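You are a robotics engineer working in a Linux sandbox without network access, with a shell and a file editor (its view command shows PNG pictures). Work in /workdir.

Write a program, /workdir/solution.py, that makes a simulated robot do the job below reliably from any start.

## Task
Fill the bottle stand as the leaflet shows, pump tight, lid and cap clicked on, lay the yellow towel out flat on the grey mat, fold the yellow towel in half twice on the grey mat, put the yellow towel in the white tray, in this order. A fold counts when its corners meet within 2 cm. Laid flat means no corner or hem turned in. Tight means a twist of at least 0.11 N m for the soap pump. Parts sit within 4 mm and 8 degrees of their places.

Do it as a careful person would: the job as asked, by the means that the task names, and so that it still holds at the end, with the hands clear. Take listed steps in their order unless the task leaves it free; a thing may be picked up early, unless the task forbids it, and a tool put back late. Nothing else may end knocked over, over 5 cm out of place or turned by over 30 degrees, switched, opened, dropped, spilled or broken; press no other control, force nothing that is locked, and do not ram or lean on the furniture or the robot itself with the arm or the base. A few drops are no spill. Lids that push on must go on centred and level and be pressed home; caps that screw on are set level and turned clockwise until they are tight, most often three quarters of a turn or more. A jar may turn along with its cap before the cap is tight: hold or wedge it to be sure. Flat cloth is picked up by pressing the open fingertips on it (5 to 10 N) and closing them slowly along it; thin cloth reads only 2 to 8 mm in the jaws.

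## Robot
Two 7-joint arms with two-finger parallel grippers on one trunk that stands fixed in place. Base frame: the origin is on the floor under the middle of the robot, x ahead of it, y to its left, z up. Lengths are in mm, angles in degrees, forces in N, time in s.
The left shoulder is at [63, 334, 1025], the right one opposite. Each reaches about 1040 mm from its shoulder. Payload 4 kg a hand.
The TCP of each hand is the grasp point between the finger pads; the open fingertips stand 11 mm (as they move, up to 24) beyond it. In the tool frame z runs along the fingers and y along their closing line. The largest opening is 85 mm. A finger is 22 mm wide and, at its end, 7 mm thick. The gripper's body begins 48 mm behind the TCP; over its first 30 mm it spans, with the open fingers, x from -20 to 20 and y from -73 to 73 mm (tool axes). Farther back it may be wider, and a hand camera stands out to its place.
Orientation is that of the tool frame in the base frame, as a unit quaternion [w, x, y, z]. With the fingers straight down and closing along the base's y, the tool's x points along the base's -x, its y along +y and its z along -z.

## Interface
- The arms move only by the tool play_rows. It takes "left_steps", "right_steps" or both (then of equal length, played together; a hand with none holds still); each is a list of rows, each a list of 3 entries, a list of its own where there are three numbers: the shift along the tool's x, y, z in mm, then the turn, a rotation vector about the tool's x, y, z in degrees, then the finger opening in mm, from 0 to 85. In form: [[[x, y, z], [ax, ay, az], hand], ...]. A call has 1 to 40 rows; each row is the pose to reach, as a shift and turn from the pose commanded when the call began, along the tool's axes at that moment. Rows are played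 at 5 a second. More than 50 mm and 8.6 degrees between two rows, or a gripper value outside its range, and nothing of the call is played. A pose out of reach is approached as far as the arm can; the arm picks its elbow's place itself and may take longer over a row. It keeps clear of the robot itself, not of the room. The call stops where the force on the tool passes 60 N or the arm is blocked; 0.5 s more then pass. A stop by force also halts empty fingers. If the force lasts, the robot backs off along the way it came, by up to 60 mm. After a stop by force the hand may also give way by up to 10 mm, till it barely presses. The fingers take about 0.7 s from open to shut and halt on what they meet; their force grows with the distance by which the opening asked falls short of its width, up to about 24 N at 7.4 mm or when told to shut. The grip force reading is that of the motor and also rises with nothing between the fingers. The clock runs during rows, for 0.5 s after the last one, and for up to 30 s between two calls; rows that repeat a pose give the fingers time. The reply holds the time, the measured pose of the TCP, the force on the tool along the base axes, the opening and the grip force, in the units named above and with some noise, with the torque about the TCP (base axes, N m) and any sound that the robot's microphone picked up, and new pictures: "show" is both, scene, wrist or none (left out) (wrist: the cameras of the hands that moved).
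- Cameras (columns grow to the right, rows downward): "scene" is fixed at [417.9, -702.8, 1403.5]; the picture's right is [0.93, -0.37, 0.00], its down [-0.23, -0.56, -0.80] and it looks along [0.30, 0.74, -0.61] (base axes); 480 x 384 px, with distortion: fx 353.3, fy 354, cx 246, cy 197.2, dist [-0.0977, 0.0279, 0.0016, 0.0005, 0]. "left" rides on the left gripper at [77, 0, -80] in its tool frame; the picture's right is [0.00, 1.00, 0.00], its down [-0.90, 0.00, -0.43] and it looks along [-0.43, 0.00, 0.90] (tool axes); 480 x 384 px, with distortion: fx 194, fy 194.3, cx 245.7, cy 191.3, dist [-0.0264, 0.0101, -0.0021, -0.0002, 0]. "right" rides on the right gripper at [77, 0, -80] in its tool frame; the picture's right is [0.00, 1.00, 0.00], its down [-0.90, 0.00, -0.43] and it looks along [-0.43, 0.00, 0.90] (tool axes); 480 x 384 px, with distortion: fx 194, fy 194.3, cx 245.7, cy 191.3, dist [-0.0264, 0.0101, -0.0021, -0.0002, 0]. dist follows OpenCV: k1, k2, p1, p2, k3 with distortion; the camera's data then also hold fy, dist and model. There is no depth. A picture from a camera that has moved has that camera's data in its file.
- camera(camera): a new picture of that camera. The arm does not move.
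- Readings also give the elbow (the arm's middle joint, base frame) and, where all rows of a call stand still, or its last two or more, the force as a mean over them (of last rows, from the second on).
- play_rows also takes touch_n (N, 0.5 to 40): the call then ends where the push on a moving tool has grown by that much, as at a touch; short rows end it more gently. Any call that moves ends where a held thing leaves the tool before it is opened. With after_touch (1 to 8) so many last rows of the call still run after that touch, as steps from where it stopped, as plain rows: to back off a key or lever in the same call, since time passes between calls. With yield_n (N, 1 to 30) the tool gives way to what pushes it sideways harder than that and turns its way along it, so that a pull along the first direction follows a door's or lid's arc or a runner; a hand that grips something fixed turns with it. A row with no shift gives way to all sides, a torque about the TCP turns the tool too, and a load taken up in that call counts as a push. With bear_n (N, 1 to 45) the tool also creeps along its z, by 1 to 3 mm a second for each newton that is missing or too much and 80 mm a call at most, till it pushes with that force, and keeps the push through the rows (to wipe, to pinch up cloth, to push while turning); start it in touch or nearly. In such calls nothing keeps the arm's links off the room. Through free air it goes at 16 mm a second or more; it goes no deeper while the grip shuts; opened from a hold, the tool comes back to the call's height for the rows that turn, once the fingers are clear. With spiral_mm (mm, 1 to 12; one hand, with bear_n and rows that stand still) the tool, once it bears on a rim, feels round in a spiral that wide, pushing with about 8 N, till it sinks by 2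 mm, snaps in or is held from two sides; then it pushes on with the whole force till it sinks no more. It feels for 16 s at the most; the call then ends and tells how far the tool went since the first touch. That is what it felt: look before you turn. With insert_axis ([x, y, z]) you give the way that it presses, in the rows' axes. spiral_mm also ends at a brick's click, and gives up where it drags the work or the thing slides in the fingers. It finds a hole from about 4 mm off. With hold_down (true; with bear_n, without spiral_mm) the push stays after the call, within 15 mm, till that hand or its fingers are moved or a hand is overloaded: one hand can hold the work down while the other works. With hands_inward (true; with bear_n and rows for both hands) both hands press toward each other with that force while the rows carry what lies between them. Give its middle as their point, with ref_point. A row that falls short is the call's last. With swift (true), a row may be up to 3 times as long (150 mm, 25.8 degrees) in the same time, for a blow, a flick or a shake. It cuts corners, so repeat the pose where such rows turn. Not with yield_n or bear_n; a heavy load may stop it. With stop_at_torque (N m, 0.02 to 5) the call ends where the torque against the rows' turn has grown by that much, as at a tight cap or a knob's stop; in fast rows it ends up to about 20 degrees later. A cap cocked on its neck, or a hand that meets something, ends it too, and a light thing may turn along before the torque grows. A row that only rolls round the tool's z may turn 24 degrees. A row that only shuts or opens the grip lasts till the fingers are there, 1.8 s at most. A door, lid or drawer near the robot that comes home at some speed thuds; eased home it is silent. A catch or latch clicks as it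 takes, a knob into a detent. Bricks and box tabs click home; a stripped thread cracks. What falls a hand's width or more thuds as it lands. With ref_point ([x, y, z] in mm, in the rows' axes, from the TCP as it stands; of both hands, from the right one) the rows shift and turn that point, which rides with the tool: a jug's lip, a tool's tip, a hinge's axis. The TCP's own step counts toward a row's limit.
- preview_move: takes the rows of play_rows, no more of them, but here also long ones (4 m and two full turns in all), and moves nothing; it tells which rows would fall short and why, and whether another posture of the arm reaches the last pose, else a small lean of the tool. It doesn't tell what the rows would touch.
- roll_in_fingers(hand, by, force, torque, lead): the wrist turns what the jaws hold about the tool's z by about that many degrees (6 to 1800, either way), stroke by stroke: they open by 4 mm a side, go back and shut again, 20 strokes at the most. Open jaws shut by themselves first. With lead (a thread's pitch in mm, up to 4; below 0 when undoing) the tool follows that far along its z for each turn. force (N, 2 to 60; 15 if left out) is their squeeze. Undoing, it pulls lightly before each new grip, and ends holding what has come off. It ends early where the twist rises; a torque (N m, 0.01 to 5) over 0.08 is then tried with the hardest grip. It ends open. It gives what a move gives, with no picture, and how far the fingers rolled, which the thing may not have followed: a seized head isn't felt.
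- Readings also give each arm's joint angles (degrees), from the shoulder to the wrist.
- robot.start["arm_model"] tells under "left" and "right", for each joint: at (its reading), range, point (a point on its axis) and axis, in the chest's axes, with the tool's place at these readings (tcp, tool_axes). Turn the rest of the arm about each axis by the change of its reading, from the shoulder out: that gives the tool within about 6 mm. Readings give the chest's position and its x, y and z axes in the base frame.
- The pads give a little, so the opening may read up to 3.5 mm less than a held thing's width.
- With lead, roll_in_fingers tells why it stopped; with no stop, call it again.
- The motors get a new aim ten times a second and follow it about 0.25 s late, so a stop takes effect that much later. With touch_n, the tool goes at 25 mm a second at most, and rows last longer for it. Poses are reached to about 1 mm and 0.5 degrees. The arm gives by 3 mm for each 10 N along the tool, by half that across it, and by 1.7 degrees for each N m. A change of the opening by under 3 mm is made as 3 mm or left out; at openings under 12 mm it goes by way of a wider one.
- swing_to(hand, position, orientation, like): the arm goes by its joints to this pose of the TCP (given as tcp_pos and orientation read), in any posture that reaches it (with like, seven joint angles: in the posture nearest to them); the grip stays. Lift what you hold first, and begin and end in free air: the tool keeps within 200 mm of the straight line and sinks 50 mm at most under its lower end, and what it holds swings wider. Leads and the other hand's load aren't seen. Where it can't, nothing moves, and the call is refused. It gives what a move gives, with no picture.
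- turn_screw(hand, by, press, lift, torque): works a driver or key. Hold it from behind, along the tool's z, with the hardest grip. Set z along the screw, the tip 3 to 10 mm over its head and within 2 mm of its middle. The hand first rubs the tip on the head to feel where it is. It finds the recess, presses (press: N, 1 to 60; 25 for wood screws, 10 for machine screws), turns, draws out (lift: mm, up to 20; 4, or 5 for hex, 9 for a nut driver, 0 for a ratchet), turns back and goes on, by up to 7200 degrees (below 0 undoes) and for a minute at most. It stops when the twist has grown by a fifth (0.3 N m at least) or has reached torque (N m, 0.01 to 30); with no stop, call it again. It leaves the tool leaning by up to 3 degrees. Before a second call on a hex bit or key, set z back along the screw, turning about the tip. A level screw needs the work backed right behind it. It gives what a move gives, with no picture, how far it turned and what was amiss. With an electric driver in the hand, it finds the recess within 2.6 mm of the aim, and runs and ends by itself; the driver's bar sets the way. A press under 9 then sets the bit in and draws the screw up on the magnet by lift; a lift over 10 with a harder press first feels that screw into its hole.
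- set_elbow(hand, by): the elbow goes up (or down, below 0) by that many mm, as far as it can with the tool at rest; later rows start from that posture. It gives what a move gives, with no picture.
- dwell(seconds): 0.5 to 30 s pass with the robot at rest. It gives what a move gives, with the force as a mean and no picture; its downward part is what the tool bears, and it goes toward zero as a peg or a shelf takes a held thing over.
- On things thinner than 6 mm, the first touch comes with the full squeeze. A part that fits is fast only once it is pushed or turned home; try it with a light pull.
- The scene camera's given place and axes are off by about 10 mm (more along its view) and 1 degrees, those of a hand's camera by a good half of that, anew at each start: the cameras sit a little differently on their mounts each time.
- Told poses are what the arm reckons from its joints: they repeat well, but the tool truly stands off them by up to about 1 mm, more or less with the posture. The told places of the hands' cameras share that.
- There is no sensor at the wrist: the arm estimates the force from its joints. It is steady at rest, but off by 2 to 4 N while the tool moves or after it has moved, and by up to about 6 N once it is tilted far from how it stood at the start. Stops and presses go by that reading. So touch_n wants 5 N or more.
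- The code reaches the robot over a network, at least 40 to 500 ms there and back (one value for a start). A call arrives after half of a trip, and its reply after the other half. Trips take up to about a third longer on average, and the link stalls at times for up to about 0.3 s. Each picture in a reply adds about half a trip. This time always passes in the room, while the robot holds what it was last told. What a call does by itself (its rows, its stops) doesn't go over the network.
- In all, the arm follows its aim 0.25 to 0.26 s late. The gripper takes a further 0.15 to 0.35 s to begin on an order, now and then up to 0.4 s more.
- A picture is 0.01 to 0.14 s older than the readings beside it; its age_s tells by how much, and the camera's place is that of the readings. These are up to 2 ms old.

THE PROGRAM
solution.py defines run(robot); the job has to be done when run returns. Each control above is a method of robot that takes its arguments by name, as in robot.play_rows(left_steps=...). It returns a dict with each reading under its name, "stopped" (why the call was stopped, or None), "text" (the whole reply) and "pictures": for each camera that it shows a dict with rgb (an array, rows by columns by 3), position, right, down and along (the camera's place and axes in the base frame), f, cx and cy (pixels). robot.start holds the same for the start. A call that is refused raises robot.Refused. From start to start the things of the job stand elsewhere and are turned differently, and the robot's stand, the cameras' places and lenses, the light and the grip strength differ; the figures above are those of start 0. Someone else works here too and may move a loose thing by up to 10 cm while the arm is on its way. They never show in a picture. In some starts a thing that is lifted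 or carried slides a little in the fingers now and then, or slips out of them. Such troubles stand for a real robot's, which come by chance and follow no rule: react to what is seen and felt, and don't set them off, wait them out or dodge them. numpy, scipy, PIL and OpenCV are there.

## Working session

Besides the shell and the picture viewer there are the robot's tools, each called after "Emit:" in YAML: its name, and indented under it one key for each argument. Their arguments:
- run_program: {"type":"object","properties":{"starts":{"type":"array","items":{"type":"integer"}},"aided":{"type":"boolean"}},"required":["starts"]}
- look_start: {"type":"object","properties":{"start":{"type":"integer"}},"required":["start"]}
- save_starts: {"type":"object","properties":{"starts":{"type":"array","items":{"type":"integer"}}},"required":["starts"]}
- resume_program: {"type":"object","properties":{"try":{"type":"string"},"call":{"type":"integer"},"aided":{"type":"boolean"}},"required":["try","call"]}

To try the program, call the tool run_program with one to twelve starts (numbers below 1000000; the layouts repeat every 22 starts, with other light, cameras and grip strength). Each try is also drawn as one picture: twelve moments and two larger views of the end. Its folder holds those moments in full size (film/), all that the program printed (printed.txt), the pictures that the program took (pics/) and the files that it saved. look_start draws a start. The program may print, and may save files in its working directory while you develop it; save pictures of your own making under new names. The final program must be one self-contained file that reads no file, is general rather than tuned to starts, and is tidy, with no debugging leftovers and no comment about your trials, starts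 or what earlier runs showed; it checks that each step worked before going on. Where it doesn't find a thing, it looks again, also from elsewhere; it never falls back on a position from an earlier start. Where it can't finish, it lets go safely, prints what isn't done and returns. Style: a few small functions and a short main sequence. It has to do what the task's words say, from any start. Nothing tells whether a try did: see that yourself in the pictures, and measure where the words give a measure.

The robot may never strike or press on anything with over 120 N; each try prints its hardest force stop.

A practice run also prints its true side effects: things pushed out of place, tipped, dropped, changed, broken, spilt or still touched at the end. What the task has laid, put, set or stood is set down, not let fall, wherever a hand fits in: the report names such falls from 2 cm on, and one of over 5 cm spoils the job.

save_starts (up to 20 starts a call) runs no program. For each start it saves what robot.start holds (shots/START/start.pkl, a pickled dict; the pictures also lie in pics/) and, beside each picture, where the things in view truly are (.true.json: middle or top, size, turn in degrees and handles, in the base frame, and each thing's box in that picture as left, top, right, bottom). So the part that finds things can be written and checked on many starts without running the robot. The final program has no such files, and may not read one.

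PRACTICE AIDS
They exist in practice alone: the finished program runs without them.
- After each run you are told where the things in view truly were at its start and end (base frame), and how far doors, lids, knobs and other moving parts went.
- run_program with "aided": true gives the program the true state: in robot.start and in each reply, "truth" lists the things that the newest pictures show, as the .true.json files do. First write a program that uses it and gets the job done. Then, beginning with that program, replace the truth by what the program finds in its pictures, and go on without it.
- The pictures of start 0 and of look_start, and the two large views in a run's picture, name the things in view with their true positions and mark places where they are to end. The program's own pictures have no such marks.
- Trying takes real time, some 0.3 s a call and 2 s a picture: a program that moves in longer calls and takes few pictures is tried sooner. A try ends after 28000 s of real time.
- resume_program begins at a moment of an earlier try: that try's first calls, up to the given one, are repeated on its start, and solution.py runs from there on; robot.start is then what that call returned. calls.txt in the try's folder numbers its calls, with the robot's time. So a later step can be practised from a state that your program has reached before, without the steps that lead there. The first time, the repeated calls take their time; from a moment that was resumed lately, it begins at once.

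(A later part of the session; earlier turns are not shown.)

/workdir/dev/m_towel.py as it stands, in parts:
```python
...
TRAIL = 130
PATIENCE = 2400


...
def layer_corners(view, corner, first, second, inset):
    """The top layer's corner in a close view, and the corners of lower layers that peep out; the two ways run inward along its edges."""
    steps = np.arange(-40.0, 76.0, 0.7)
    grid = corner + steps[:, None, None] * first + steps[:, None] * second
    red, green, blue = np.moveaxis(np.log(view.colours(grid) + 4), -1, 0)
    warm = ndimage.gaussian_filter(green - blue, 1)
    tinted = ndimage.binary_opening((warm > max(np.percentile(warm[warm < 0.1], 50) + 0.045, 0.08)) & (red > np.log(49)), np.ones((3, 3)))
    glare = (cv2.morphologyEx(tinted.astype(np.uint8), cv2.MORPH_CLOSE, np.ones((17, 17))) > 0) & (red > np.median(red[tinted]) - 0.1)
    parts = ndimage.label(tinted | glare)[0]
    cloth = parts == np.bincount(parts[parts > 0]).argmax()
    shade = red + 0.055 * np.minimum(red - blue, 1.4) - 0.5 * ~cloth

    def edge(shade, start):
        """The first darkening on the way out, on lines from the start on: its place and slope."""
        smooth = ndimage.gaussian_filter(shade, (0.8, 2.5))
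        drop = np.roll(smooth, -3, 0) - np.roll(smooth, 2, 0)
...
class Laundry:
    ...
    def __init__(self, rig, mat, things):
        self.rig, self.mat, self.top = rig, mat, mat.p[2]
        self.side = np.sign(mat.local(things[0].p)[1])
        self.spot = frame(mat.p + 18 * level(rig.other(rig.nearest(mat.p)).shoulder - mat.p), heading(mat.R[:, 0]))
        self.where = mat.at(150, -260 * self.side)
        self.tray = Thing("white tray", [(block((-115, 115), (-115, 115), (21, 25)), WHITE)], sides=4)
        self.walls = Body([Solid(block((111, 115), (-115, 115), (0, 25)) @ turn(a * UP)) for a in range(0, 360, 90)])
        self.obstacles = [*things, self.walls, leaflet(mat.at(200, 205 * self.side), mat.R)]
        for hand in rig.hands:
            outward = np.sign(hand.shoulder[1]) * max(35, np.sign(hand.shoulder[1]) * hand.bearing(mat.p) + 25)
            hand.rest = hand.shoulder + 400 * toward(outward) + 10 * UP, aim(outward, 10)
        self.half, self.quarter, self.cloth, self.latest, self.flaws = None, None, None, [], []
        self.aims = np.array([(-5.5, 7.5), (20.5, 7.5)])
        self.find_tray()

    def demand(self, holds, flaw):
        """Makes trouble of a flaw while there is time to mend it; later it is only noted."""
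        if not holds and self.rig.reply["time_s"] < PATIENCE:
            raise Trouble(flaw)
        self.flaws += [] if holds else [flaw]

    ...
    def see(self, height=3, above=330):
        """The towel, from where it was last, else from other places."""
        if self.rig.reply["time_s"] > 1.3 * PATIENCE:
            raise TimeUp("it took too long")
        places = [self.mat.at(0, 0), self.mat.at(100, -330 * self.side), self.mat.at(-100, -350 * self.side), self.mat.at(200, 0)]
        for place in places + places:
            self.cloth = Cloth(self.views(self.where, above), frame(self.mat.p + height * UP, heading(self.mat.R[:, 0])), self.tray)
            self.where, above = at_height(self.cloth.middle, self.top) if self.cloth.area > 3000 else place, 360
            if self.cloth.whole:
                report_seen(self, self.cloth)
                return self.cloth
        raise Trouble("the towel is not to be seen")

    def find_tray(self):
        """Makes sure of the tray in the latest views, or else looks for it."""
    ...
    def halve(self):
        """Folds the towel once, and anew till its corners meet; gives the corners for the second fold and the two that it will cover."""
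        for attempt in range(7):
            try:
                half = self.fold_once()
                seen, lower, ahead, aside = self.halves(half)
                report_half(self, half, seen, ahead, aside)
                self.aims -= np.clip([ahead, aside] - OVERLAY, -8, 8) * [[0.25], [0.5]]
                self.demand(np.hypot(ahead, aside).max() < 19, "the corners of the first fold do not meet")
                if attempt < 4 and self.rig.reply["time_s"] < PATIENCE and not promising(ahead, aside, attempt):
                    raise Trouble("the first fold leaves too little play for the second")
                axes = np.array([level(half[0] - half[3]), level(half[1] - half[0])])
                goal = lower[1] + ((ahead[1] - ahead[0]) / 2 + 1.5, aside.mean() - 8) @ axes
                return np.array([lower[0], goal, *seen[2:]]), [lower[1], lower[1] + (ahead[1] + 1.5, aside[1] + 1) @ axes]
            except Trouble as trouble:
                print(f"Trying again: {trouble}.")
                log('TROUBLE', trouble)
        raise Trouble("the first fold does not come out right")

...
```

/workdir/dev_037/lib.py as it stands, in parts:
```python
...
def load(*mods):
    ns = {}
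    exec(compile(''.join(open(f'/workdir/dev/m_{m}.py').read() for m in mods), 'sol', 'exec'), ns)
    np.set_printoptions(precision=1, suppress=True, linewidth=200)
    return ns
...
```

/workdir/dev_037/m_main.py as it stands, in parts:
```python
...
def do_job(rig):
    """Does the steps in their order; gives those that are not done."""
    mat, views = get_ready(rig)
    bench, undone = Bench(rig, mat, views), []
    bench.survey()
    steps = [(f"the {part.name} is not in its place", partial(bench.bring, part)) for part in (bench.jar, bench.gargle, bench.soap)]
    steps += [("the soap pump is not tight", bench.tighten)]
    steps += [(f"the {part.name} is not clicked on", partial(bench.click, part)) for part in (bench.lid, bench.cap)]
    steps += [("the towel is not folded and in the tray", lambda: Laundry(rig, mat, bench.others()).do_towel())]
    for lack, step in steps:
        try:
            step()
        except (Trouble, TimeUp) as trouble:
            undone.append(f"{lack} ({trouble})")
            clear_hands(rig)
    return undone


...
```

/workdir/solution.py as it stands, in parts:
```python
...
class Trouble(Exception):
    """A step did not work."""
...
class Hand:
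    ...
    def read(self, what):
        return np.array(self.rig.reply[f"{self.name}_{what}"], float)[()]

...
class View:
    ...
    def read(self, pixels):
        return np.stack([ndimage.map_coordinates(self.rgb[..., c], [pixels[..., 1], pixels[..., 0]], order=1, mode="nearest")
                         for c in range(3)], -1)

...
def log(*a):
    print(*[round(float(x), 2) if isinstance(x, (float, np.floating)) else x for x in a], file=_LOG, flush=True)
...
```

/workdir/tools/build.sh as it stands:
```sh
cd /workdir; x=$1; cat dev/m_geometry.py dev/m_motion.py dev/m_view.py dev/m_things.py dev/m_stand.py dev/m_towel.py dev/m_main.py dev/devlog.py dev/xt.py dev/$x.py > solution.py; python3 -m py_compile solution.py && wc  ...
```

```bash
cd /workdir; python3 - <<'EOF'
def edit(p,pairs):
    s=open(p).read()
    for a,b in pairs:
        assert s.count(a)>=1,(s.count(a),a); s=s.replace(a,b)
    open(p,'w').write(s)
edit('dev/m_towel.py',[
("PATIENCE = 2400\n","PATIENCE, GRACE = 1700, 700\n"),
("""        self.aims = np.array([(-5.5, 7.5), (20.5, 7.5)])
        self.find_tray()
""","""        self.aims, self.begun = np.array([(-5.5, 7.5), (20.5, 7.5)]), rig.reply["time_s"]
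        self.find_tray()

    def time_left(self):
        return self.begun + PATIENCE - self.rig.reply["time_s"]
"""),
('if not holds and self.rig.reply["time_s"] < PATIENCE:','if not holds and self.time_left() > 0:'),
('if self.rig.reply["time_s"] > 1.3 * PATIENCE:','if self.time_left() < -GRACE:'),
('if attempt < 4 and self.rig.reply["time_s"] < PATIENCE and not','if attempt < 4 and self.time_left() > 200 and not'),
("""    tinted = ndimage.binary_opening((warm > max(np.percentile(warm[warm < 0.1], 50) + 0.045, 0.08)) & (red > np.log(49)), np.ones((3, 3)))
""","""    least = max(np.median(np.append(warm[warm < 0.1], 0)) + 0.045, 0.08)
    tinted = ndimage.binary_opening((warm > least) & (red > np.log(49)), np.ones((3, 3)))
    if not 0.1 < tinted.mean() < 0.9:
        raise Trouble("the towel has moved")
"""),
])
edit('dev/m_main.py',[("except (Trouble, TimeUp) as trouble:","except (Trouble, TimeUp, ValueError) as trouble:")])
EOF
cat > tools/final.py <<'EOF'
import ast,re
src=''.join(open(f'/workdir/dev/m_{m}.py').read() for m in 'geometry motion view things stand towel main'.split())
lines=src.split('\n'); drop=set()
for node in ast.walk(ast.parse(src)):
    if isinstance(node,ast.Expr) and isinstance(node.value,ast.Call) and isinstance(node.value.func,ast.Name) and re.match(r'log$|report',node.value.func.id):
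        assert re.match(r'\s*(log|report\w*)\(',lines[node.lineno-1]),lines[node.lineno-1]
        drop|=set(range(node.lineno-1,node.end_lineno))
out='\n'.join(l for k,l in enumerate(lines) if k not in drop)
out=re.sub(r'\n*(\n# -{20,})',r'\n\n\1',out).lstrip('\n')
out=re.sub(r'\n{4,}','\n\n\n',out)
ast.parse(out); open('/workdir/solution.py','w').write(out); print(out.count('\n'),'lines, longest',max(map(len,out.split('\n'))))
EOF
python3 tools/final.py; python3 -m pyflakes solution.py; head -8 solution.py; awk 'length>140' solution.py | wc -l; python3 - <<'EOF'
import ast,re,collections
src=open('/workdir/solution.py').read(); t=ast.parse(src)
for f in ast.walk(t):
    if isinstance(f,ast.FunctionDef):
        st={n.id for n in ast.walk(f) if isinstance(n,ast.Name) and isinstance(n.ctx,ast.Store)}|{a.arg for a in f.args.args}
        ld={n.id for n in ast.walk(f) if isinstance(n,ast.Name) and isinstance(n.ctx,ast.Load)}
        u=st-ld-{'_','self'}
        if u: print(f.name,u)
names=[n.name for n in ast.walk(t) if isinstance(n,(ast.FunctionDef,ast.ClassDef))]+[n.id for s in t.body if isinstance(s,ast.Assign) for n in ast.walk(s) if isinstance(n,ast.Name) and isinstance(n.ctx,ast.Store)]+[a.asname or a.name for s in t.body if isinstance(s,(ast.Import,ast.ImportFrom)) for a in s.names]
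print([n for n in names if len(re.findall(r'\b'+n+r'\b',src))<2])
import builtins
defined=set(names)|set(dir(builtins))|{n.id for n in ast.walk(t) if isinstance(n,ast.Name) and isinstance(n.ctx,ast.Store)}|{n.arg for n in ast.walk(t) if isinstance(n,ast.arg)}|{n.name for n in ast.walk(t) if isinstance(n,ast.ExceptHandler)}
print({n.id for n in ast.walk(t) if isinstance(n,ast.Name)}-defined)
EOF
```

```text
1991 lines, longest 165
from collections import namedtuple
from contextlib import suppress
from functools import lru_cache, partial
from itertools import product, repeat
from operator import itemgetter

import cv2
import numpy as np
26
stroke {'stop'}
lay {'stop'}
lift_flap {'worth'}
put_away {'pinch'}
['blend', 'TEAL']
set()
python3.13: No module named pyflakes
```

```bash
cd /workdir; ls; ls dev tools; wc -l dev/*.py solution.py; cat tools/final.py
```

```text
__pycache__
dev
dev_021
dev_022
dev_025
dev_027
dev_028
dev_029
dev_031
dev_032
dev_034
dev_035
dev_036
dev_037
pics
runs
shots
solution.py
start0
sur
tools
viz
dev:
base0.py
devlog.py
lay_try.py
lib.py
m_geometry.py
m_main.py
m_motion.py
m_stand.py
m_things.py
m_towel.py
m_view.py
old2_motion.py
old2_view.py
old_motion.py
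old_towel.py
x1.py
x10.py
x11.py
x12.py
x13.py
x14.py
x15.py
x16.py
x17.py
x18.py
x19.py
x2.py
x20.py
x21.py
x22.py
x23.py
x24.py
x25.py
x3.py
x4.py
x5.py
x6.py
x7.py
x8.py
x9.py
xc.py
xt.py

tools:
acts.py
build.sh
cp.py
crease.py
crops.py
cz.py
f1reg.py
fa.py
fb.py
final.py
flat.py
fq.py
fs.py
ft.py
l2.sh
lc.py
lg.sh
lt.py
mont.py
nozzle.py
ortho.py
ov.py
ph.py
plantest.py
pt2.py
pv.py
seq.py
sum.sh
tw.py
vm.py
wedge.py
zoom.py
    31 dev/base0.py
    47 dev/devlog.py
    31 dev/lay_try.py
    30 dev/lib.py
   168 dev/m_geometry.py
    51 dev/m_main.py
   225 dev/m_motion.py
   515 dev/m_stand.py
   118 dev/m_things.py
   765 dev/m_towel.py
   189 dev/m_view.py
   273 dev/old2_motion.py
   190 dev/old2_view.py
   177 dev/old_motion.py
   363 dev/old_towel.py
    23 dev/x1.py
     9 dev/x10.py
    15 dev/x11.py
    17 dev/x12.py
    16 dev/x13.py
    17 dev/x14.py
    17 dev/x15.py
    16 dev/x16.py
    22 dev/x17.py
    16 dev/x18.py
    14 dev/x19.py
    34 dev/x2.py
    16 dev/x20.py
    15 dev/x21.py
     6 dev/x22.py
    15 dev/x23.py
     8 dev/x24.py
    20 dev/x25.py
    62 dev/x3.py
    63 dev/x4.py
    78 dev/x5.py
    80 dev/x6.py
    34 dev/x7.py
    30 dev/x8.py
    40 dev/x9.py
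    77 dev/xc.py
    52 dev/xt.py
  1991 solution.py
  5976 total
import ast,re
src=''.join(open(f'/workdir/dev/m_{m}.py').read() for m in 'geometry motion view things stand towel main'.split())
lines=src.split('\n'); drop=set()
for node in ast.walk(ast.parse(src)):
    if isinstance(node,ast.Expr) and isinstance(node.value,ast.Call) and isinstance(node.value.func,ast.Name) and re.match(r'log$|report',node.value.func.id):
        assert re.match(r'\s*(log|report\w*)\(',lines[node.lineno-1]),lines[node.lineno-1]
        drop|=set(range(node.lineno-1,node.end_lineno))
out='\n'.join(l for k,l in enumerate(lines) if k not in drop)
out=re.sub(r'\n*(\n# -{20,})',r'\n\n\1',out).lstrip('\n')
out=re.sub(r'\n{4,}','\n\n\n',out)
ast.parse(out); open('/workdir/solution.py','w').write(out); print(out.count('\n'),'lines, longest',max(map(len,out.split('\n'))))
```

```bash
cd /workdir; cat dev/m_geometry.py dev/m_motion.py
```

```text
from collections import namedtuple
from contextlib import suppress
from functools import lru_cache, partial
from itertools import product, repeat
from operator import itemgetter

import cv2
import numpy as np
from scipy import ndimage, stats
from scipy.optimize import least_squares
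from scipy.spatial import ConvexHull
from scipy.spatial.distance import cdist
from scipy.spatial.transform import Rotation

UP = np.array([0.0, 0.0, 1.0])


class Trouble(Exception):
    """A step did not work."""


class OutOfReach(Trouble):
    """An arm fell short of a pose."""


class TimeUp(Exception):
    """A step has been tried for long enough."""


# ---------------------------------------------------------------- geometry

def norm(v):
    return np.linalg.norm(v, axis=-1)


def unit(v):
    v = np.asarray(v, float)
    return v / np.maximum(norm(v), 1e-9)[..., None]


def cross(a, b):
    return np.array([a[1] * b[2] - a[2] * b[1], a[2] * b[0] - a[0] * b[2], a[0] * b[1] - a[1] * b[0]])


def wrap(angle, period=360.0):
    return (angle + period / 2) % period - period / 2


def angle_between(a, b):
    return np.degrees(np.arctan2(norm(cross(a, b)), a @ b))


def heading(v):
    return np.degrees(np.arctan2(v[1], v[0]))


def toward(azimuth):
    return np.array([np.cos(np.radians(azimuth)), np.sin(np.radians(azimuth)), 0.0])


def at_height(p, z):
    return np.array([p[0], p[1], z], float)


def level(v):
    """The direction of a vector seen from above."""
    return unit(at_height(v, 0))


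def turn(vector):
    """Rotation matrix of a rotation vector in degrees."""
    return cv2.Rodrigues(np.radians(np.asarray(vector, float)))[0]


def turn_of(R):
    return np.degrees(Rotation.from_matrix(R).as_rotvec())


def swing_between(a, b):
    """The smallest rotation that takes one direction to another."""
    return turn(unit(cross(a, b)) * angle_between(a, b))


def lean(azimuth, tilt):
    """The rotation that swings fingers from straight down toward the azimuth."""
    return turn(-tilt * toward(azimuth + 90))


def aim(azimuth, tilt=0.0):
    """Tool axes: camera side toward the azimuth, fingers leaning that way from straight down."""
    return lean(azimuth, tilt) @ turn(azimuth * UP) @ np.diag([1.0, -1.0, -1.0])


def blend(first, second, share):
    return first @ turn(turn_of(first.T @ second) * share)


def chain(corners, count):
    """Points spread along each leg of a broken line."""
    corners = np.asarray(corners, float)
    return np.concatenate([np.linspace(a, b, count) for a, b in zip(corners[:-1], corners[1:])])


def block(xs, ys, zs):
    """The corners of a box."""
    return np.array(list(product(xs, ys, zs)), float)


def drum(*rings, step=15):
    """Points on rings about the z axis, each given as radius and height."""
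    return np.array([radius * toward(a) + z * UP for radius, z in rings for a in range(0, 360, step)])


class Solid:
    """A convex body and the test for its colour."""

    def __init__(self, points, colour=None):
        self.points, self.colour = points, colour
        faces = np.unique(ConvexHull(points).equations.round(3), axis=0)
        self.normals, self.offsets = faces[:, :3], faces[:, 3]

    def gap(self, points):
        return (points @ self.normals.T + self.offsets).max(-1)

    def meets(self, eye, points, margin):
        """Which of the lines from the eye to the points pass through it."""
        rate = (points - eye) @ self.normals.T
        share = (margin - self.normals @ eye - self.offsets) / np.where(abs(rate) > 1e-9, rate, 1e-9)
        return np.where(rate < 0, share, 0).max(-1) < np.where(rate >= 0, share, 1).min(-1, initial=1)


class Body:
    """Solids with a place and axes. Things stand along their z and face their x."""

    def __init__(self, solids, p=None, R=np.eye(3)):
        self.solids, self.p, self.R = solids, p, R

    def at(self, x, y, z=0.0):
        return self.place(np.stack(np.broadcast_arrays(x, y, z), -1))

    def place(self, points):
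        return self.p + points @ self.R.T

    def local(self, points):
        return (points - self.p) @ self.R

    def moved(self, p, R):
        return Body(self.solids, p, R)

    def points(self):
        return self.place(np.concatenate([solid.points for solid in self.solids]))

    def gap(self, points):
        return min(solid.gap(self.local(points)).min() for solid in self.solids)

    def hides(self, eye, points, margin=2.0):
        return np.any([solid.meets(self.local(eye), self.local(points), margin) for solid in self.solids], 0)

    def grid(self, reach, pitch):
        """Points of a square map: rows run along x, columns along y."""
        ticks = np.arange(-reach, reach + pitch / 2, pitch)
        return self.at(ticks[:, None], ticks[None, :])


def frame(origin, azimuth):
    """Level axes at a point."""
    return Body([], np.array(origin, float), turn(azimuth * UP))


# ---------------------------------------------------------------- arms

UPPER_ARM, FOREARM, WRIST = 420.8, 314.4, 309.5


def tip_length(opening):
    """How far the fingertips stand beyond the TCP."""
    return np.sqrt(57.15 ** 2 - (opening / 2 - 5.5) ** 2) - 32.6


@lru_cache(None)
def finger_shape(opening):
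    """Points on the outside of one finger and of its knuckle, in tool axes."""
    y, tip, shut = opening / 2, tip_length(opening), 1 - opening / 85
    finger = chain([(11, y, tip - 40), (11, y, tip), (11, y + 7, tip), (11, y + 13, tip - 40)], 5)
    knuckle = chain([(19, 0, -48), (19, 12, -48), (19, y + 2, tip - 44), (11, y + 13, tip - 37), (14, y + 33, tip - 48),
                     (14, 73 - 8 * shut, 24 * shut - 87), (20, 38, -95)], 4)
    return [np.concatenate([part * (x, 1, 1) for x in (-1, 0, 1)]) for part in (finger, knuckle)]


@lru_cache(None)
def hand_shape(opening):
    """Points on the outside of the gripper and its camera, in tool axes."""
    parts = [part * (1, side, 1) for part in finger_shape(opening) for side in (-1, 1)]
    for spans in (((-55, -30), (-18, 18), (-115, -78)), ((60, 97), (-20, 20), (-115, -80)), ((35, 80), (-45, 45), (-160, -130))):
        parts.append(block(*(np.linspace(*span, 4) for span in spans)))
    return np.concatenate([*parts, drum((38, -78), (42, -120), (46, -170), (46, -220), (55, -WRIST), step=30)])


@lru_cache(None)
def finger_solids(opening):
    return [Solid(part * (1, side, 1)) for part in finger_shape(opening) for side in (-1, 1)]


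def hand_points(p, R, opening):
    return p + hand_shape(round(opening)) @ R.T


def insist(stop):
    """Makes trouble of a move that stopped."""
    if stop:
        raise (OutOfReach if stop == "out of reach" else Trouble)(f"a move stopped: {stop}")


class Hand:
    """One arm: where its tool is, what it reads and what it can reach."""

    def __init__(self, rig, name):
        self.rig, self.name = rig, name
        start = rig.reply
        model = start["arm_model"][name]
        self.shoulder = start["chest position"] + np.array(model["point"][1]) @ start["chest axes"]
        self.base_sign = np.sign(model["axis"][0][2])
        self.roll_sign = np.sign(np.dot(model["axis"][6], model["tool_axes"][2]))
        self.opening = min(85.0, self.read("width"))
        self.p, self.R = self.pose()
        picture = start["pictures"][name]
        self.camera = (picture["position"] - self.p) @ self.R
        self.camera_axes = self.R.T @ np.array([picture[axis] for axis in ("right", "down", "along")]).T
        self.mount, self.gain = np.zeros(6), np.ones(3)
        outward = 15 * np.sign(self.shoulder[1])
        self.rest = self.shoulder + 400 * toward(outward) + 10 * UP, aim(outward, 10)

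    def read(self, what):
        return np.array(self.rig.reply[f"{self.name}_{what}"], float)[()]

    def pose(self):
        return self.read("tcp_pos"), Rotation.from_quat(np.roll(self.read("orientation"), -1)).as_matrix()

    def bearing(self, point):
        return heading(point - self.shoulder)

    def posture(self, p, R):
        """Stretch, wrist bend, roll of the last joint, roll of forearm plus tool, and the elbow at its highest."""
        wrist = p - WRIST * R[:, 2]
        stretch = norm(wrist - self.shoulder)
        line = (wrist - self.shoulder) / stretch
        along = min(UPPER_ARM, (stretch ** 2 + UPPER_ARM ** 2 - FOREARM ** 2) / (2 * stretch))
        side = unit([-line[1], line[0], 0])
        elbow = self.shoulder + along * line + np.sqrt(UPPER_ARM ** 2 - along ** 2) * unit(UP - line[2] * line)
        fore = unit(wrist - elbow)
        hinge = cross(fore, R[:, 2])
        hinge = hinge * np.sign(hinge @ side) + 0.15 * side
        carried = swing_between(fore, R[:, 2]) @ side
        last, whole = (np.degrees(np.arctan2(-v @ R[:, 0], -v @ R[:, 1])) for v in (hinge, carried))
        return stretch, angle_between(fore, R[:, 2]), last, whole, elbow

    def ease(self, p, R, least_bend=0.0):
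        """Room to the nearest limit of the arm: 1 is comfortable, under 0 out of reach."""
        stretch, bend, last, whole, _ = self.posture(p, R)
        return min((731 - stretch) / 40, (stretch - 300) / 40, (114 - bend) / 15, 1 + (bend - least_bend) / 20,
                   (170 - max(abs(last), abs(whole))) / 30, 1.0)

    def twisted(self):
        joints = self.read("joint angles")
        return joints[5] < 5 or abs(joints[4]) > 110

    def within_reach(self, p, R):
        """The axes, leant away from the shoulder as far as a stretched arm needs."""
        for tilt in range(0, 60, 2):
            leant = lean(self.bearing(p), tilt) @ R
            if norm(p - WRIST * leant[:, 2] - self.shoulder) < 724:
                break
        return leant

    def spine(self, p, R):
        """Points along the middle of the arm."""
        return chain([self.shoulder, self.posture(p, R)[4], p - WRIST * R[:, 2], p - 150 * R[:, 2]], 8)

    def line(self, start, end):
        """The straight way between two poses, rolling the way round that the last joint allows, and its turn."""
        (p0, R0), (p1, R1) = start[:2], end[:2]
        tip = turn_of(swing_between(R0[:, 2], R1[:, 2]))
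        roll = turn_of((turn(tip) @ R0).T @ R1)[2]

        def at(share):
            return p0 + (p1 - p0) * share, turn(tip * share) @ R0 @ turn(roll * share * UP)

        if abs(roll) + norm(tip) > 20:
            rolls = [self.posture(*at(share))[3] for share in np.linspace(0, 1, 9)]
            roll -= 360 * np.round(np.unwrap(rolls, period=360)[-1] / 360)
        return at, np.hypot(roll, norm(tip))


class Rig:
    """The robot, with its newest readings and moves in the base frame."""

    def __init__(self, robot):
        self.robot, self.reply, self.snaps = robot, robot.start, 0
        self.hands = self.left, self.right = Hand(self, "left"), Hand(self, "right")

    def other(self, hand):
        return self.right if hand is self.left else self.left

    def nearest(self, point):
        return min(self.hands, key=lambda hand: norm(hand.shoulder - point))

    def play(self, tracks, **options):
        """Plays {hand: [(place, axes, opening), ...]}; tells why it stopped, or None."""
        for first in range(0, max(1, len(next(iter(tracks.values()))) - 1), 39):
            rows = {h.name + "_steps": [[((p - h.p) @ h.R).tolist(), turn_of(h.R.T @ R).tolist(), float(g)]
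                                        for p, R, g in track[first:first + 40]] for h, track in tracks.items()}
            try:
                self.reply = self.robot.play_rows(**rows, **options)
            except self.robot.Refused as refusal:
                raise Trouble(f"a move was refused: {refusal}") from refusal
            self.snaps += "snap" in self.reply["text"]
            stop = self.reply["stopped"] or ("out of reach" if "short by" in self.reply["text"] else None)
            for hand, track in tracks.items():
                hand.p, hand.R, hand.opening = *hand.pose(), track[first:first + 40][-1][2]
            if stop:
                return stop
        return None

    def tracks(self, ways, step, swing):
        """Rows through {hand: [(place, axes, opening), ...]}; None keeps a value."""
        tracks = {hand: [(hand.p, hand.R, hand.opening)] for hand in ways}
        for goals in zip(*ways.values()):
            legs, count = {}, 1
            for hand, goal in zip(ways, goals):
                last = tracks[hand][-1]
                goal = [old if new is None else new for new, old in zip(goal, last)]
                at, turned = hand.line(last, goal)
                legs[hand] = at, goal[2]
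                count = max(count, int(np.ceil(max(norm(goal[0] - last[0]) / step, turned / swing))))
            for hand, (at, opening) in legs.items():
                tracks[hand] += [(*at(k / count), opening) for k in range(1, count + 1)]
        return {hand: track[1:] for hand, track in tracks.items()}

    def follow(self, ways, step=40.0, swing=7.0, **options):
        """Moves through way points; any stop is trouble."""
        insist(self.play(self.tracks(ways, step, swing), **options))

    def go(self, hand, p=None, R=None, opening=None, **options):
        self.follow({hand: [(p, R, opening)]}, **options)

    def travel(self, goals, height):
        """Takes {hand: (place, axes, opening)} there through free air at a safe height, and lets the arms settle."""
        ways = {}
        for hand, (p, R, opening) in goals.items():
            rise, over = at_height(hand.p, max(hand.p[2], height)), at_height(p, max(p[2], height))
            ways[hand] = [(rise, hand.R, None), (over, R, opening), (p, R, None), (p, R, None)]
        tracks = {hand: [(p, hand.within_reach(p, R), g) for p, R, g in track[:-2]] + track[-2:]
                  for hand, track in self.tracks(ways, 75.0, 15.0).items()}
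        insist(self.play(tracks, swift=True))

    def fly(self, hand, p, R, opening, height):
        """Takes an empty hand to a pose through free air; by its joints where the straight way would twist the arm."""
        at = hand.line((at_height(hand.p, max(hand.p[2], height)), hand.R), (at_height(p, max(p[2], height)), R))[0]
        if not hand.twisted() and all(hand.ease(q, hand.within_reach(q, axes), 30) > 0 for q, axes in map(at, np.linspace(0.1, 0.9, 9))):
            with suppress(OutOfReach):
                return self.travel({hand: (p, R, opening)}, height)
        rise, over = (at_height(q, max(q[2], height + 60)) for q in (hand.p, p))
        with suppress(OutOfReach):
            self.go(hand, rise, hand.within_reach(rise, hand.R), opening)
        self.swing(hand, over, hand.within_reach(over, R))
        self.travel({hand: (p, R, opening)}, p[2])

    def feel(self, hand, p, force=6.0):
        """Goes toward a place till the tool touches something; tells how far short it stopped."""
        stop = self.play(self.tracks({hand: [(p, None, None)]}, 5.0, 7.0), touch_n=force)
        if stop and "as much as was asked" not in stop:
            insist(stop)
        return norm(hand.p - p)

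    def press(self, hand, force, rows=4):
        """Bears straight down."""
        self.play({hand: [(hand.p, hand.R, hand.opening)] * rows}, bear_n=force, insert_axis=(-UP @ hand.R).tolist())

    def swing(self, hand, p, R):
        """Goes to a pose by the joints, ending with the elbow up; by way of its rest where there is no other."""
        _, bend, last, _, elbow = hand.posture(p, R)
        upper, wrist = elbow - hand.shoulder, p - WRIST * R[:, 2]
        like = [hand.base_sign * heading(upper), angle_between(upper, UP), 0, angle_between(upper, wrist - elbow),
                0, bend, hand.roll_sign * last]
        goal = dict(position=np.asarray(p, float).tolist(), orientation=np.roll(Rotation.from_matrix(R).as_quat(), 1).tolist())
        for attempt in range(4):
            with suppress(self.robot.Refused):
                self.reply = self.robot.swing_to(hand=hand.name, **goal, **({"like": np.array(like).tolist()} if attempt < 3 else {}))
                hand.p, hand.R = hand.pose()
                return
            with suppress(OutOfReach):
                self.go(hand, hand.rest[0] + 50 * attempt * UP, hand.rest[1])
        raise OutOfReach("the arm finds no way")
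```

```bash
cd /workdir; cat dev/m_view.py dev/m_things.py dev/m_main.py
```

```text
# ---------------------------------------------------------------- pictures

def colour(hues=(0, 360), chromas=(0, 9), greens=(0, 999)):
    """A test for pixels, by hue and chroma of red and blue against green, and by the green itself."""
    def test(rgb):
        red, green, blue = np.moveaxis(rgb + 4.0, -1, 0)
        x, y = np.log(red / green), np.log(blue / green)
        chroma = np.hypot(x, y)
        return (((np.degrees(np.arctan2(y, x)) - hues[0]) % 360 <= hues[1] - hues[0])
                & (chroma >= chromas[0]) & (chroma < chromas[1]) & (green > greens[0]) & (green < greens[1]))
    return test


TEAL = colour((155, 205), (0.19, 0.6), (40, 999))
GREY = colour(chromas=(0, 0.2), greens=(0, 150))
PINK = colour((-15, 40), (0.2, 9), (45, 999))
GREEN = colour((205, 265), (0.2, 9), (45, 999))
BLUE = colour((115, 160), (0.22, 9), (30, 999))
WOOD = colour((285, 320), (0.3, 9), (45, 999))
WHITE = colour(chromas=(0, 0.17), greens=(115, 999))
PAPER = colour(chromas=(0, 0.2), greens=(88, 999))
STEEL = colour(chromas=(0, 0.2), greens=(60, 999))
DARK = colour(greens=(0, 64))
MAT_GREY = np.array([88.0, 90.0, 95.0])


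class View:
    """A picture, with the place and lens of its camera and the fingers that stand in it."""

    def __init__(self, picture, hand=None):
        self.rgb = (picture["rgb"] * (hand.gain if hand else 1.0)).astype(np.float32)
        self.told = np.array(picture["position"], float), np.array([picture[k] for k in ("right", "down", "along")], float).T
        self.focus = np.array([picture["f"], picture["fy"]])
        self.centre = np.array([picture["cx"], picture["cy"]])
        self.dist = np.array(picture["dist"], float)
        self.fingers = hand and Body(finger_solids(int(np.clip(hand.read("width"), 0, 85))), *hand.pose())
        self.mounted(hand.mount if hand else np.zeros(6))

    def mounted(self, mount):
        """Corrects the camera's place by a shift and a turn in its own axes."""
        position, axes = self.told
        self.position, self.axes = position + axes @ mount[:3], axes @ turn(mount[3:])
        return self

    def project(self, points):
        local = (points - self.position) @ self.axes
        x, y = np.moveaxis(np.clip(local[..., :2] / np.maximum(local[..., 2:], 1.0), -1.6, 1.6), -1, 0)
        k1, k2, p1, p2, k3 = self.dist
        r2 = x * x + y * y
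        radial = 1 + r2 * (k1 + r2 * (k2 + r2 * k3))
        return self.centre + self.focus * np.stack([x * radial + 2 * p1 * x * y + p2 * (r2 + 2 * x * x),
                                                    y * radial + 2 * p2 * x * y + p1 * (r2 + 2 * y * y)], -1)

    def inside(self, pixels):
        return ((pixels > 1) & (pixels < np.array(self.rgb.shape[1::-1]) - 2)).all(-1)

    def shows(self, points, others=()):
        """Which points lie in the picture, hidden neither by the fingers nor by other bodies."""
        shown = self.inside(self.project(points))
        for body in filter(None, [self.fingers, *others]):
            shown &= ~body.hides(self.position, points)
        return shown

    def read(self, pixels):
        return np.stack([ndimage.map_coordinates(self.rgb[..., c], [pixels[..., 1], pixels[..., 0]], order=1, mode="nearest")
                         for c in range(3)], -1)

    def colours(self, points):
        return self.read(self.project(points))

    @lru_cache(64)
    def mask(self, test):
        """The picture as 1 where it has a colour, 0 where it has not, and NaN on the fingers and at its border."""
        mask = test(self.rgb).astype(np.float32)
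        for solid in self.fingers.solids if self.fingers else []:
            hull = cv2.convexHull(self.project(self.fingers.place(solid.points)).astype(np.int32))
            cv2.fillConvexPoly(mask, hull, float("nan"))
        return mask

    def votes(self, grid, test):
        """The mask on a map of points."""
        coarse = self.project(grid[::4, ::4]).astype(np.float32)
        rows, columns = np.indices(grid.shape[:2], np.float32) / 4
        pixels = cv2.remap(coarse, columns, rows, cv2.INTER_LINEAR, borderMode=cv2.BORDER_REPLICATE)
        return cv2.remap(self.mask(test), pixels, None, cv2.INTER_NEAREST, borderValue=float("nan"))


def agreed(views, grid, test):
    """The share of the views that see a colour at each point of a map."""
    votes = np.array([view.votes(grid, test) for view in views])
    return (votes > 0).sum(0, np.float32) / np.maximum(np.isfinite(votes).sum(0, np.float32), min(2, len(views)))


def outline(body, solid, view, others):
    """Points of a solid, in its own axes, that the view should see on the body's outline, and their tangents."""
    pixels = view.project(body.place(solid.points))
    ring = cv2.convexHull(pixels.astype(np.float32), returnPoints=False)[:, 0]
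    ring = np.r_[ring, ring[0]]
    run = np.r_[0, np.cumsum(norm(np.diff(pixels[ring], axis=0)))]
    ticks = np.linspace(0, run[-1], int(np.clip(run[-1] / 2.5, 8, 120)), endpoint=False) + 1
    points, ahead = (np.stack([np.interp(ticks + shift, run, c) for c in solid.points[ring].T], -1) for shift in (0, 0.3))
    eye = body.local(view.position)
    keep = view.shows(body.place(points), others)
    for other in body.solids:
        if other is not solid:
            keep &= ~other.meets(eye, 2 * points - eye if other.colour is solid.colour else points, 0.7)
    return points[keep], unit(ahead - points)[keep]


def find_edges(view, points, tangents, reach, test):
    """Near each point of an outline, the pixel where the inner colour ends, the outward direction, and whether it does."""
    pixels = view.project(points)
    along = unit(view.project(points + 0.1 * tangents) - pixels)
    outward = np.stack([along[:, 1], -along[:, 0]], -1)
    offsets = np.arange(-reach - 2.5, reach + 2.75, 0.5)
    profile = sum(view.read(pixels[:, None] + offsets[:, None] * outward[:, None] + shift * along[:, None])
                  for shift in (-1, 0, 1)) / 3
    like = test(profile)
    steps = norm(profile[:, 6:-2] - profile[:, 2:-6])
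    ends = like[:, 1:-7] & ~like[:, 8:]
    peaks = ends[:, 1:-1] & (steps[:, 1:-1] >= np.maximum(steps[:, :-2], steps[:, 2:]))
    best = (peaks * steps[:, 1:-1] / (1 + (offsets[5:-5] / reach) ** 2)).argmax(1)
    before, peak, after = (steps[np.arange(len(best)), best + k] for k in range(3))
    offset = offsets[best + 5] + 0.25 * (after - before) / np.maximum(2 * peak - before - after, 1e-6)
    return pixels + offset[:, None] * outward, outward, peaks.any(1)


def fit(body, views, spread, others=(), reaches=(6, 3, 2)):
    """Moves a body till its outline lies on edges; tells how much of it does, and the error of the camera's mount.

    The spread tells how far it may be off: shift and turn in the base frame, then, if wanted, those of the mount.
    """
    spread, values = np.array(spread, float), np.zeros(len(spread))
    p, R = body.p, body.R

    def pose(values):
        body.p, body.R = p + values[:3], turn(values[3:6]) @ R
        for view in views if len(values) > 6 else []:
            view.mounted(values[6:])

    def gaps(values):
        pose(values)
        return np.concatenate([[]] + [((view.project(body.place(points[good])) - pixels[good]) * outward[good]).sum(1)
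                                      for view, points, pixels, outward, good in edges])

    for reach in reaches:
        edges = []
        for view, solid in product(views, body.solids):
            points, tangents = outline(body, solid, view, others)
            if len(points):
                edges.append((view, points, *find_edges(view, body.place(points), tangents @ body.R.T, reach, solid.colour)))
        values = least_squares(lambda v: np.r_[gaps(v), v / spread], values, loss="cauchy", f_scale=max(0.5, reach / 4),
                               x_scale=spread, max_nfev=8).x
    return (abs(gaps(values)) < 1).sum() / max(20, sum(len(points) for _, points, *_ in edges)), values[6:]


def photograph(hand):
    return View(hand.rig.robot.camera(camera=hand.name)["pictures"][hand.name], hand)


def sight(hand, target, eye, floor):
    """A pose above the floor that has the camera at the eye, or as near to it as the arm allows, and the target in view."""
    bearing, best = hand.bearing(eye), (75, None)
    for pull in range(0, 300, 30):
        place = eye + pull * toward(bearing) * np.sign(450 - norm((eye - hand.shoulder)[:2]))
        for azimuth, tilt in product(bearing + np.arange(-135, 136, 15), range(-10, 55, 6)):
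            R = aim(azimuth, tilt)
            p = place - R @ hand.camera
            p[2] += max(0, floor - hand_points(p, R, 85)[:, 2].min())
            right, down, ahead = unit(target - p - R @ hand.camera) @ R @ hand.camera_axes
            cost = (pull / 5 + np.degrees(np.hypot(0.6 * np.arctan2(right, ahead), np.arctan2(down, ahead) + 0.35))
                    + 0.1 * abs(wrap(azimuth - heading(target - eye))) + 0.1 * (p[2] + R[2] @ hand.camera - eye[2]))
            if cost < best[0] and down < 0.1 and hand.ease(p, R, 38) > 0.25:
                best = cost, (p, R)
        if best[0] < pull / 5 + 6:
            break
    if best[1] is None:
        raise Trouble("no pose to look from")
    return best[1]


def look(hand, target, azimuth, aside, above, floor):
    """A view of the target that looks toward the azimuth from that far aside and above."""
    p, R = sight(hand, target, target - aside * toward(azimuth) + above * UP, floor)
    with suppress(OutOfReach):
        hand.rig.fly(hand, p, R, 85, floor + 20)
    return photograph(hand)


# ---------------------------------------------------------------- finding things

TABLE_GUESS, MAT_SIZE, MAT_THICKNESS = 740.0, 380.0, 4.0
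HEADROOM = 155.0


class Thing(Body):
    """A body with a name. Grips are heights on its axis, each with the depth in the fingers and the width there."""

    def __init__(self, name, solids, grips=(), label=None, sides=None):
        super().__init__([Solid(*solid) for solid in solids])
        self.name, self.grips, self.label, self.sides = name, grips, label, sides

    def upright(self):
        return self.R[2, 2] > 0.99

    def rests(self, floor, tilt=0):
        """The ways in which it may rest on a floor at that tilt, as axes and height."""
        turns = range(0, 360, 10 if tilt > 45 else 30) if tilt else range(0, 360 // self.sides, 6) if self.sides else [0]
        rolls = [-105, 105] if tilt and self.sides == 1 else [0]
        ways = [turn(azimuth * UP) @ turn([0, tilt, 0]) @ turn(roll * UP) for azimuth, roll in product(turns, rolls)]
        return [(R, floor - self.moved(np.zeros(3), R).points()[:, 2].min()) for R in ways]


def correlate(image, kernel):
    """Slides a centred kernel, of which only a part may be filled, over a map."""
    middle = len(kernel) // 2
    rows, columns = (slice(min(middle, used.min()), max(middle, used.max()) + 1) for used in np.nonzero(kernel))
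    return cv2.filter2D(image.astype(np.float32), -1, kernel[rows, columns].astype(np.float32),
                        anchor=(middle - columns.start, middle - rows.start), borderType=cv2.BORDER_CONSTANT)


def spot(thing, views, grid, rests, others, count=4):
    """The likeliest poses of a thing, judged by its colours on a map at the heights of its solids."""
    pitch = norm(grid[1, 0] - grid[0, 0])
    reach = pitch * np.ceil((norm(thing.moved(np.zeros(3), rests[0][0]).points()[:, :2]).max() + 4 * pitch) / pitch)
    window = frame(np.zeros(3), heading(grid[1, 0] - grid[0, 0])).grid(reach, pitch)
    maps, scores = {}, []
    for R, z in rests:
        body, score = thing.moved(z * UP, R), 0.0
        for solid in thing.solids:
            height = round(body.place(solid.points.mean(0))[2] / 3) * 3
            if (height, solid.colour) not in maps:
                maps[height, solid.colour] = agreed(views, grid * (1, 1, 0) + height * UP, solid.colour)
            local = body.local(window + height * UP)
            gap = solid.gap(local)
            inside = gap < max(0.0, gap.min() + pitch / 2)
            around = (gap < 4 * pitch) & (np.min([other.gap(local) for other in thing.solids], 0) > 2 * pitch)
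            kernel = inside / inside.sum() - 0.7 * around / max(1, around.sum())
            score = score + correlate(maps[height, solid.colour], kernel) / len(thing.solids)
        scores.append(score)
    best, which, poses = np.max(scores, 0), np.argmax(scores, 0), []
    while len(poses) < count and best.max() > 0.15:
        cell = np.unravel_index(best.argmax(), best.shape)
        R, z = rests[which[cell]]
        middle = thing.moved(at_height(grid[cell], z), R).place(thing.solids[0].points.mean(0))
        if all(other.gap(middle) > 0 for other in others):
            poses.append((at_height(grid[cell], z), R))
        best[norm(grid - grid[cell]) < 20] = 0
    return poses


def find(thing, views, grid, rests, others, spread, reaches=(8, 3, 2)):
    """Puts a thing's model where the views show it best; tells how much of its outline they show."""
    best = 0.0, None, thing.R
    for thing.p, thing.R in spot(thing, views, grid, rests, others):
        seen = fit(thing, views, spread, others, reaches)[0]
        if seen > best[0]:
            best = seen, thing.p, thing.R
        if best[0] > 0.6:
            break
    _, thing.p, thing.R = best
    return best[0]


def face_away(body, period):
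    """Of the turns of a model that look alike, takes the one whose x points away from the robot."""
    body.R = turn((heading(body.p) + wrap(heading(body.R[:, 0]) - heading(body.p), period)) * UP)


def find_mat(rig):
    """The grey mat, roughly."""
    half = MAT_SIZE / 2
    mat = Thing("grey mat", [(block((-half, half), (-half, half), (-MAT_THICKNESS, 0)), GREY)], sides=4)
    views = [View(picture, getattr(rig, name, None)) for name, picture in rig.robot.start["pictures"].items()]
    for hand, side in product(rig.hands, (0, 50, -50)):
        grid = frame((600, 0, 0), 0).grid(1000, 8.0)
        if find(mat, views, grid, mat.rests(TABLE_GUESS), [], [20, 20, 0.01, 0.01, 0.01, 5], (14, 8)) > 0.1:
            face_away(mat, 90)
            return mat
        views.append(look(hand, at_height(hand.shoulder + 620 * toward(side), TABLE_GUESS), side, 150, 420, TABLE_GUESS + 250))
    raise Trouble("the grey mat is not to be seen")


def calibrate(hand, mat):
    """Finds how a hand's camera sits and tints, and where the mat lies, from the mat's edges and a touch on it."""
    rig, floor, bearing = hand.rig, mat.p[2] + HEADROOM, hand.bearing(mat.p)
    corner = min((mat.at(a, b) for a, b in product((-140, 140), repeat=2)), key=lambda p: norm(p - hand.shoulder))
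    views = [look(hand, target, bearing + azimuth, aside, above, floor) for target, azimuth, aside, above in (
        (mat.p, 0, 110, 380), (mat.p, 45, 140, 340), (mat.p, -45, 140, 340), (corner, -100, 20, 270), (corner, 100, 20, 270))]
    tint = MAT_GREY / np.median([view.colours(mat.grid(120, 30)) for view in views], (0, 1, 2))
    hand.gain = hand.gain * tint
    for view in views:
        view.rgb *= tint
    mount = [6, 6, 6, 0.6, 0.6, 0.6]
    seen, hand.mount = fit(mat, views, [20, 20, 10, 0.01, 0.01, 3, *mount], reaches=(20, 8, 3, 2))
    if seen < 0.45:
        raise Trouble("the mat's edges are not to be seen")
    spot_on_mat = (corner + mat.p) / 2 + tip_length(0) * UP
    rig.fly(hand, spot_on_mat + 16 * UP, aim(hand.bearing(corner)), 0, floor)
    rig.feel(hand, spot_on_mat - 16 * UP)
    log('TOUCH', hand.pose()[0][2] - tip_length(0), hand.read('ft_force'), mat.p)
    mat.p = at_height(mat.p, hand.pose()[0][2] - tip_length(0))
    rig.go(hand, spot_on_mat + 40 * UP)
    hand.mount = fit(mat, views, [5, 5, 0.01, 0.01, 0.01, 1, *mount], reaches=(8, 3, 2))[1]
    return views


# ---------------------------------------------------------------- the job

def get_ready(rig):
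    """Finds the mat and calibrates the hands' cameras on it; gives the mat and the views taken."""
    for hand in rig.hands:
        rig.swing(hand, *hand.rest)
    mat, views = find_mat(rig), []
    for hand in reversed(rig.hands):
        if norm(hand.shoulder - mat.p) < 900:
            views += calibrate(hand, mat)
            rig.fly(hand, *hand.rest, 85, mat.p[2] + 190)
    return mat, views


def clear_hands(rig):
    """Takes both hands, open, up and back to their rests."""
    for hand in rig.hands:
        with suppress(Trouble):
            if norm(hand.p - hand.rest[0]) > 20:
                rig.go(hand, opening=85)
                rig.fly(hand, *hand.rest, 85, TABLE_GUESS + 200)


def do_job(rig):
    """Does the steps in their order; gives those that are not done."""
    mat, views = get_ready(rig)
    bench, undone = Bench(rig, mat, views), []
    bench.survey()
    steps = [(f"the {part.name} is not in its place", partial(bench.bring, part)) for part in (bench.jar, bench.gargle, bench.soap)]
    steps += [("the soap pump is not tight", bench.tighten)]
    steps += [(f"the {part.name} is not clicked on", partial(bench.click, part)) for part in (bench.lid, bench.cap)]
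    steps += [("the towel is not folded and in the tray", lambda: Laundry(rig, mat, bench.others()).do_towel())]
    for lack, step in steps:
        try:
            step()
        except (Trouble, TimeUp, ValueError) as trouble:
            undone.append(f"{lack} ({trouble})")
            clear_hands(rig)
    return undone


def run(robot):
    rig = Rig(robot)
    try:
        undone = do_job(rig)
    except Trouble as trouble:
        undone = [f"no step was begun ({trouble})"]
    clear_hands(rig)
    print("Not done: " + "; ".join(undone) + "." if undone else "The job is done.")
```

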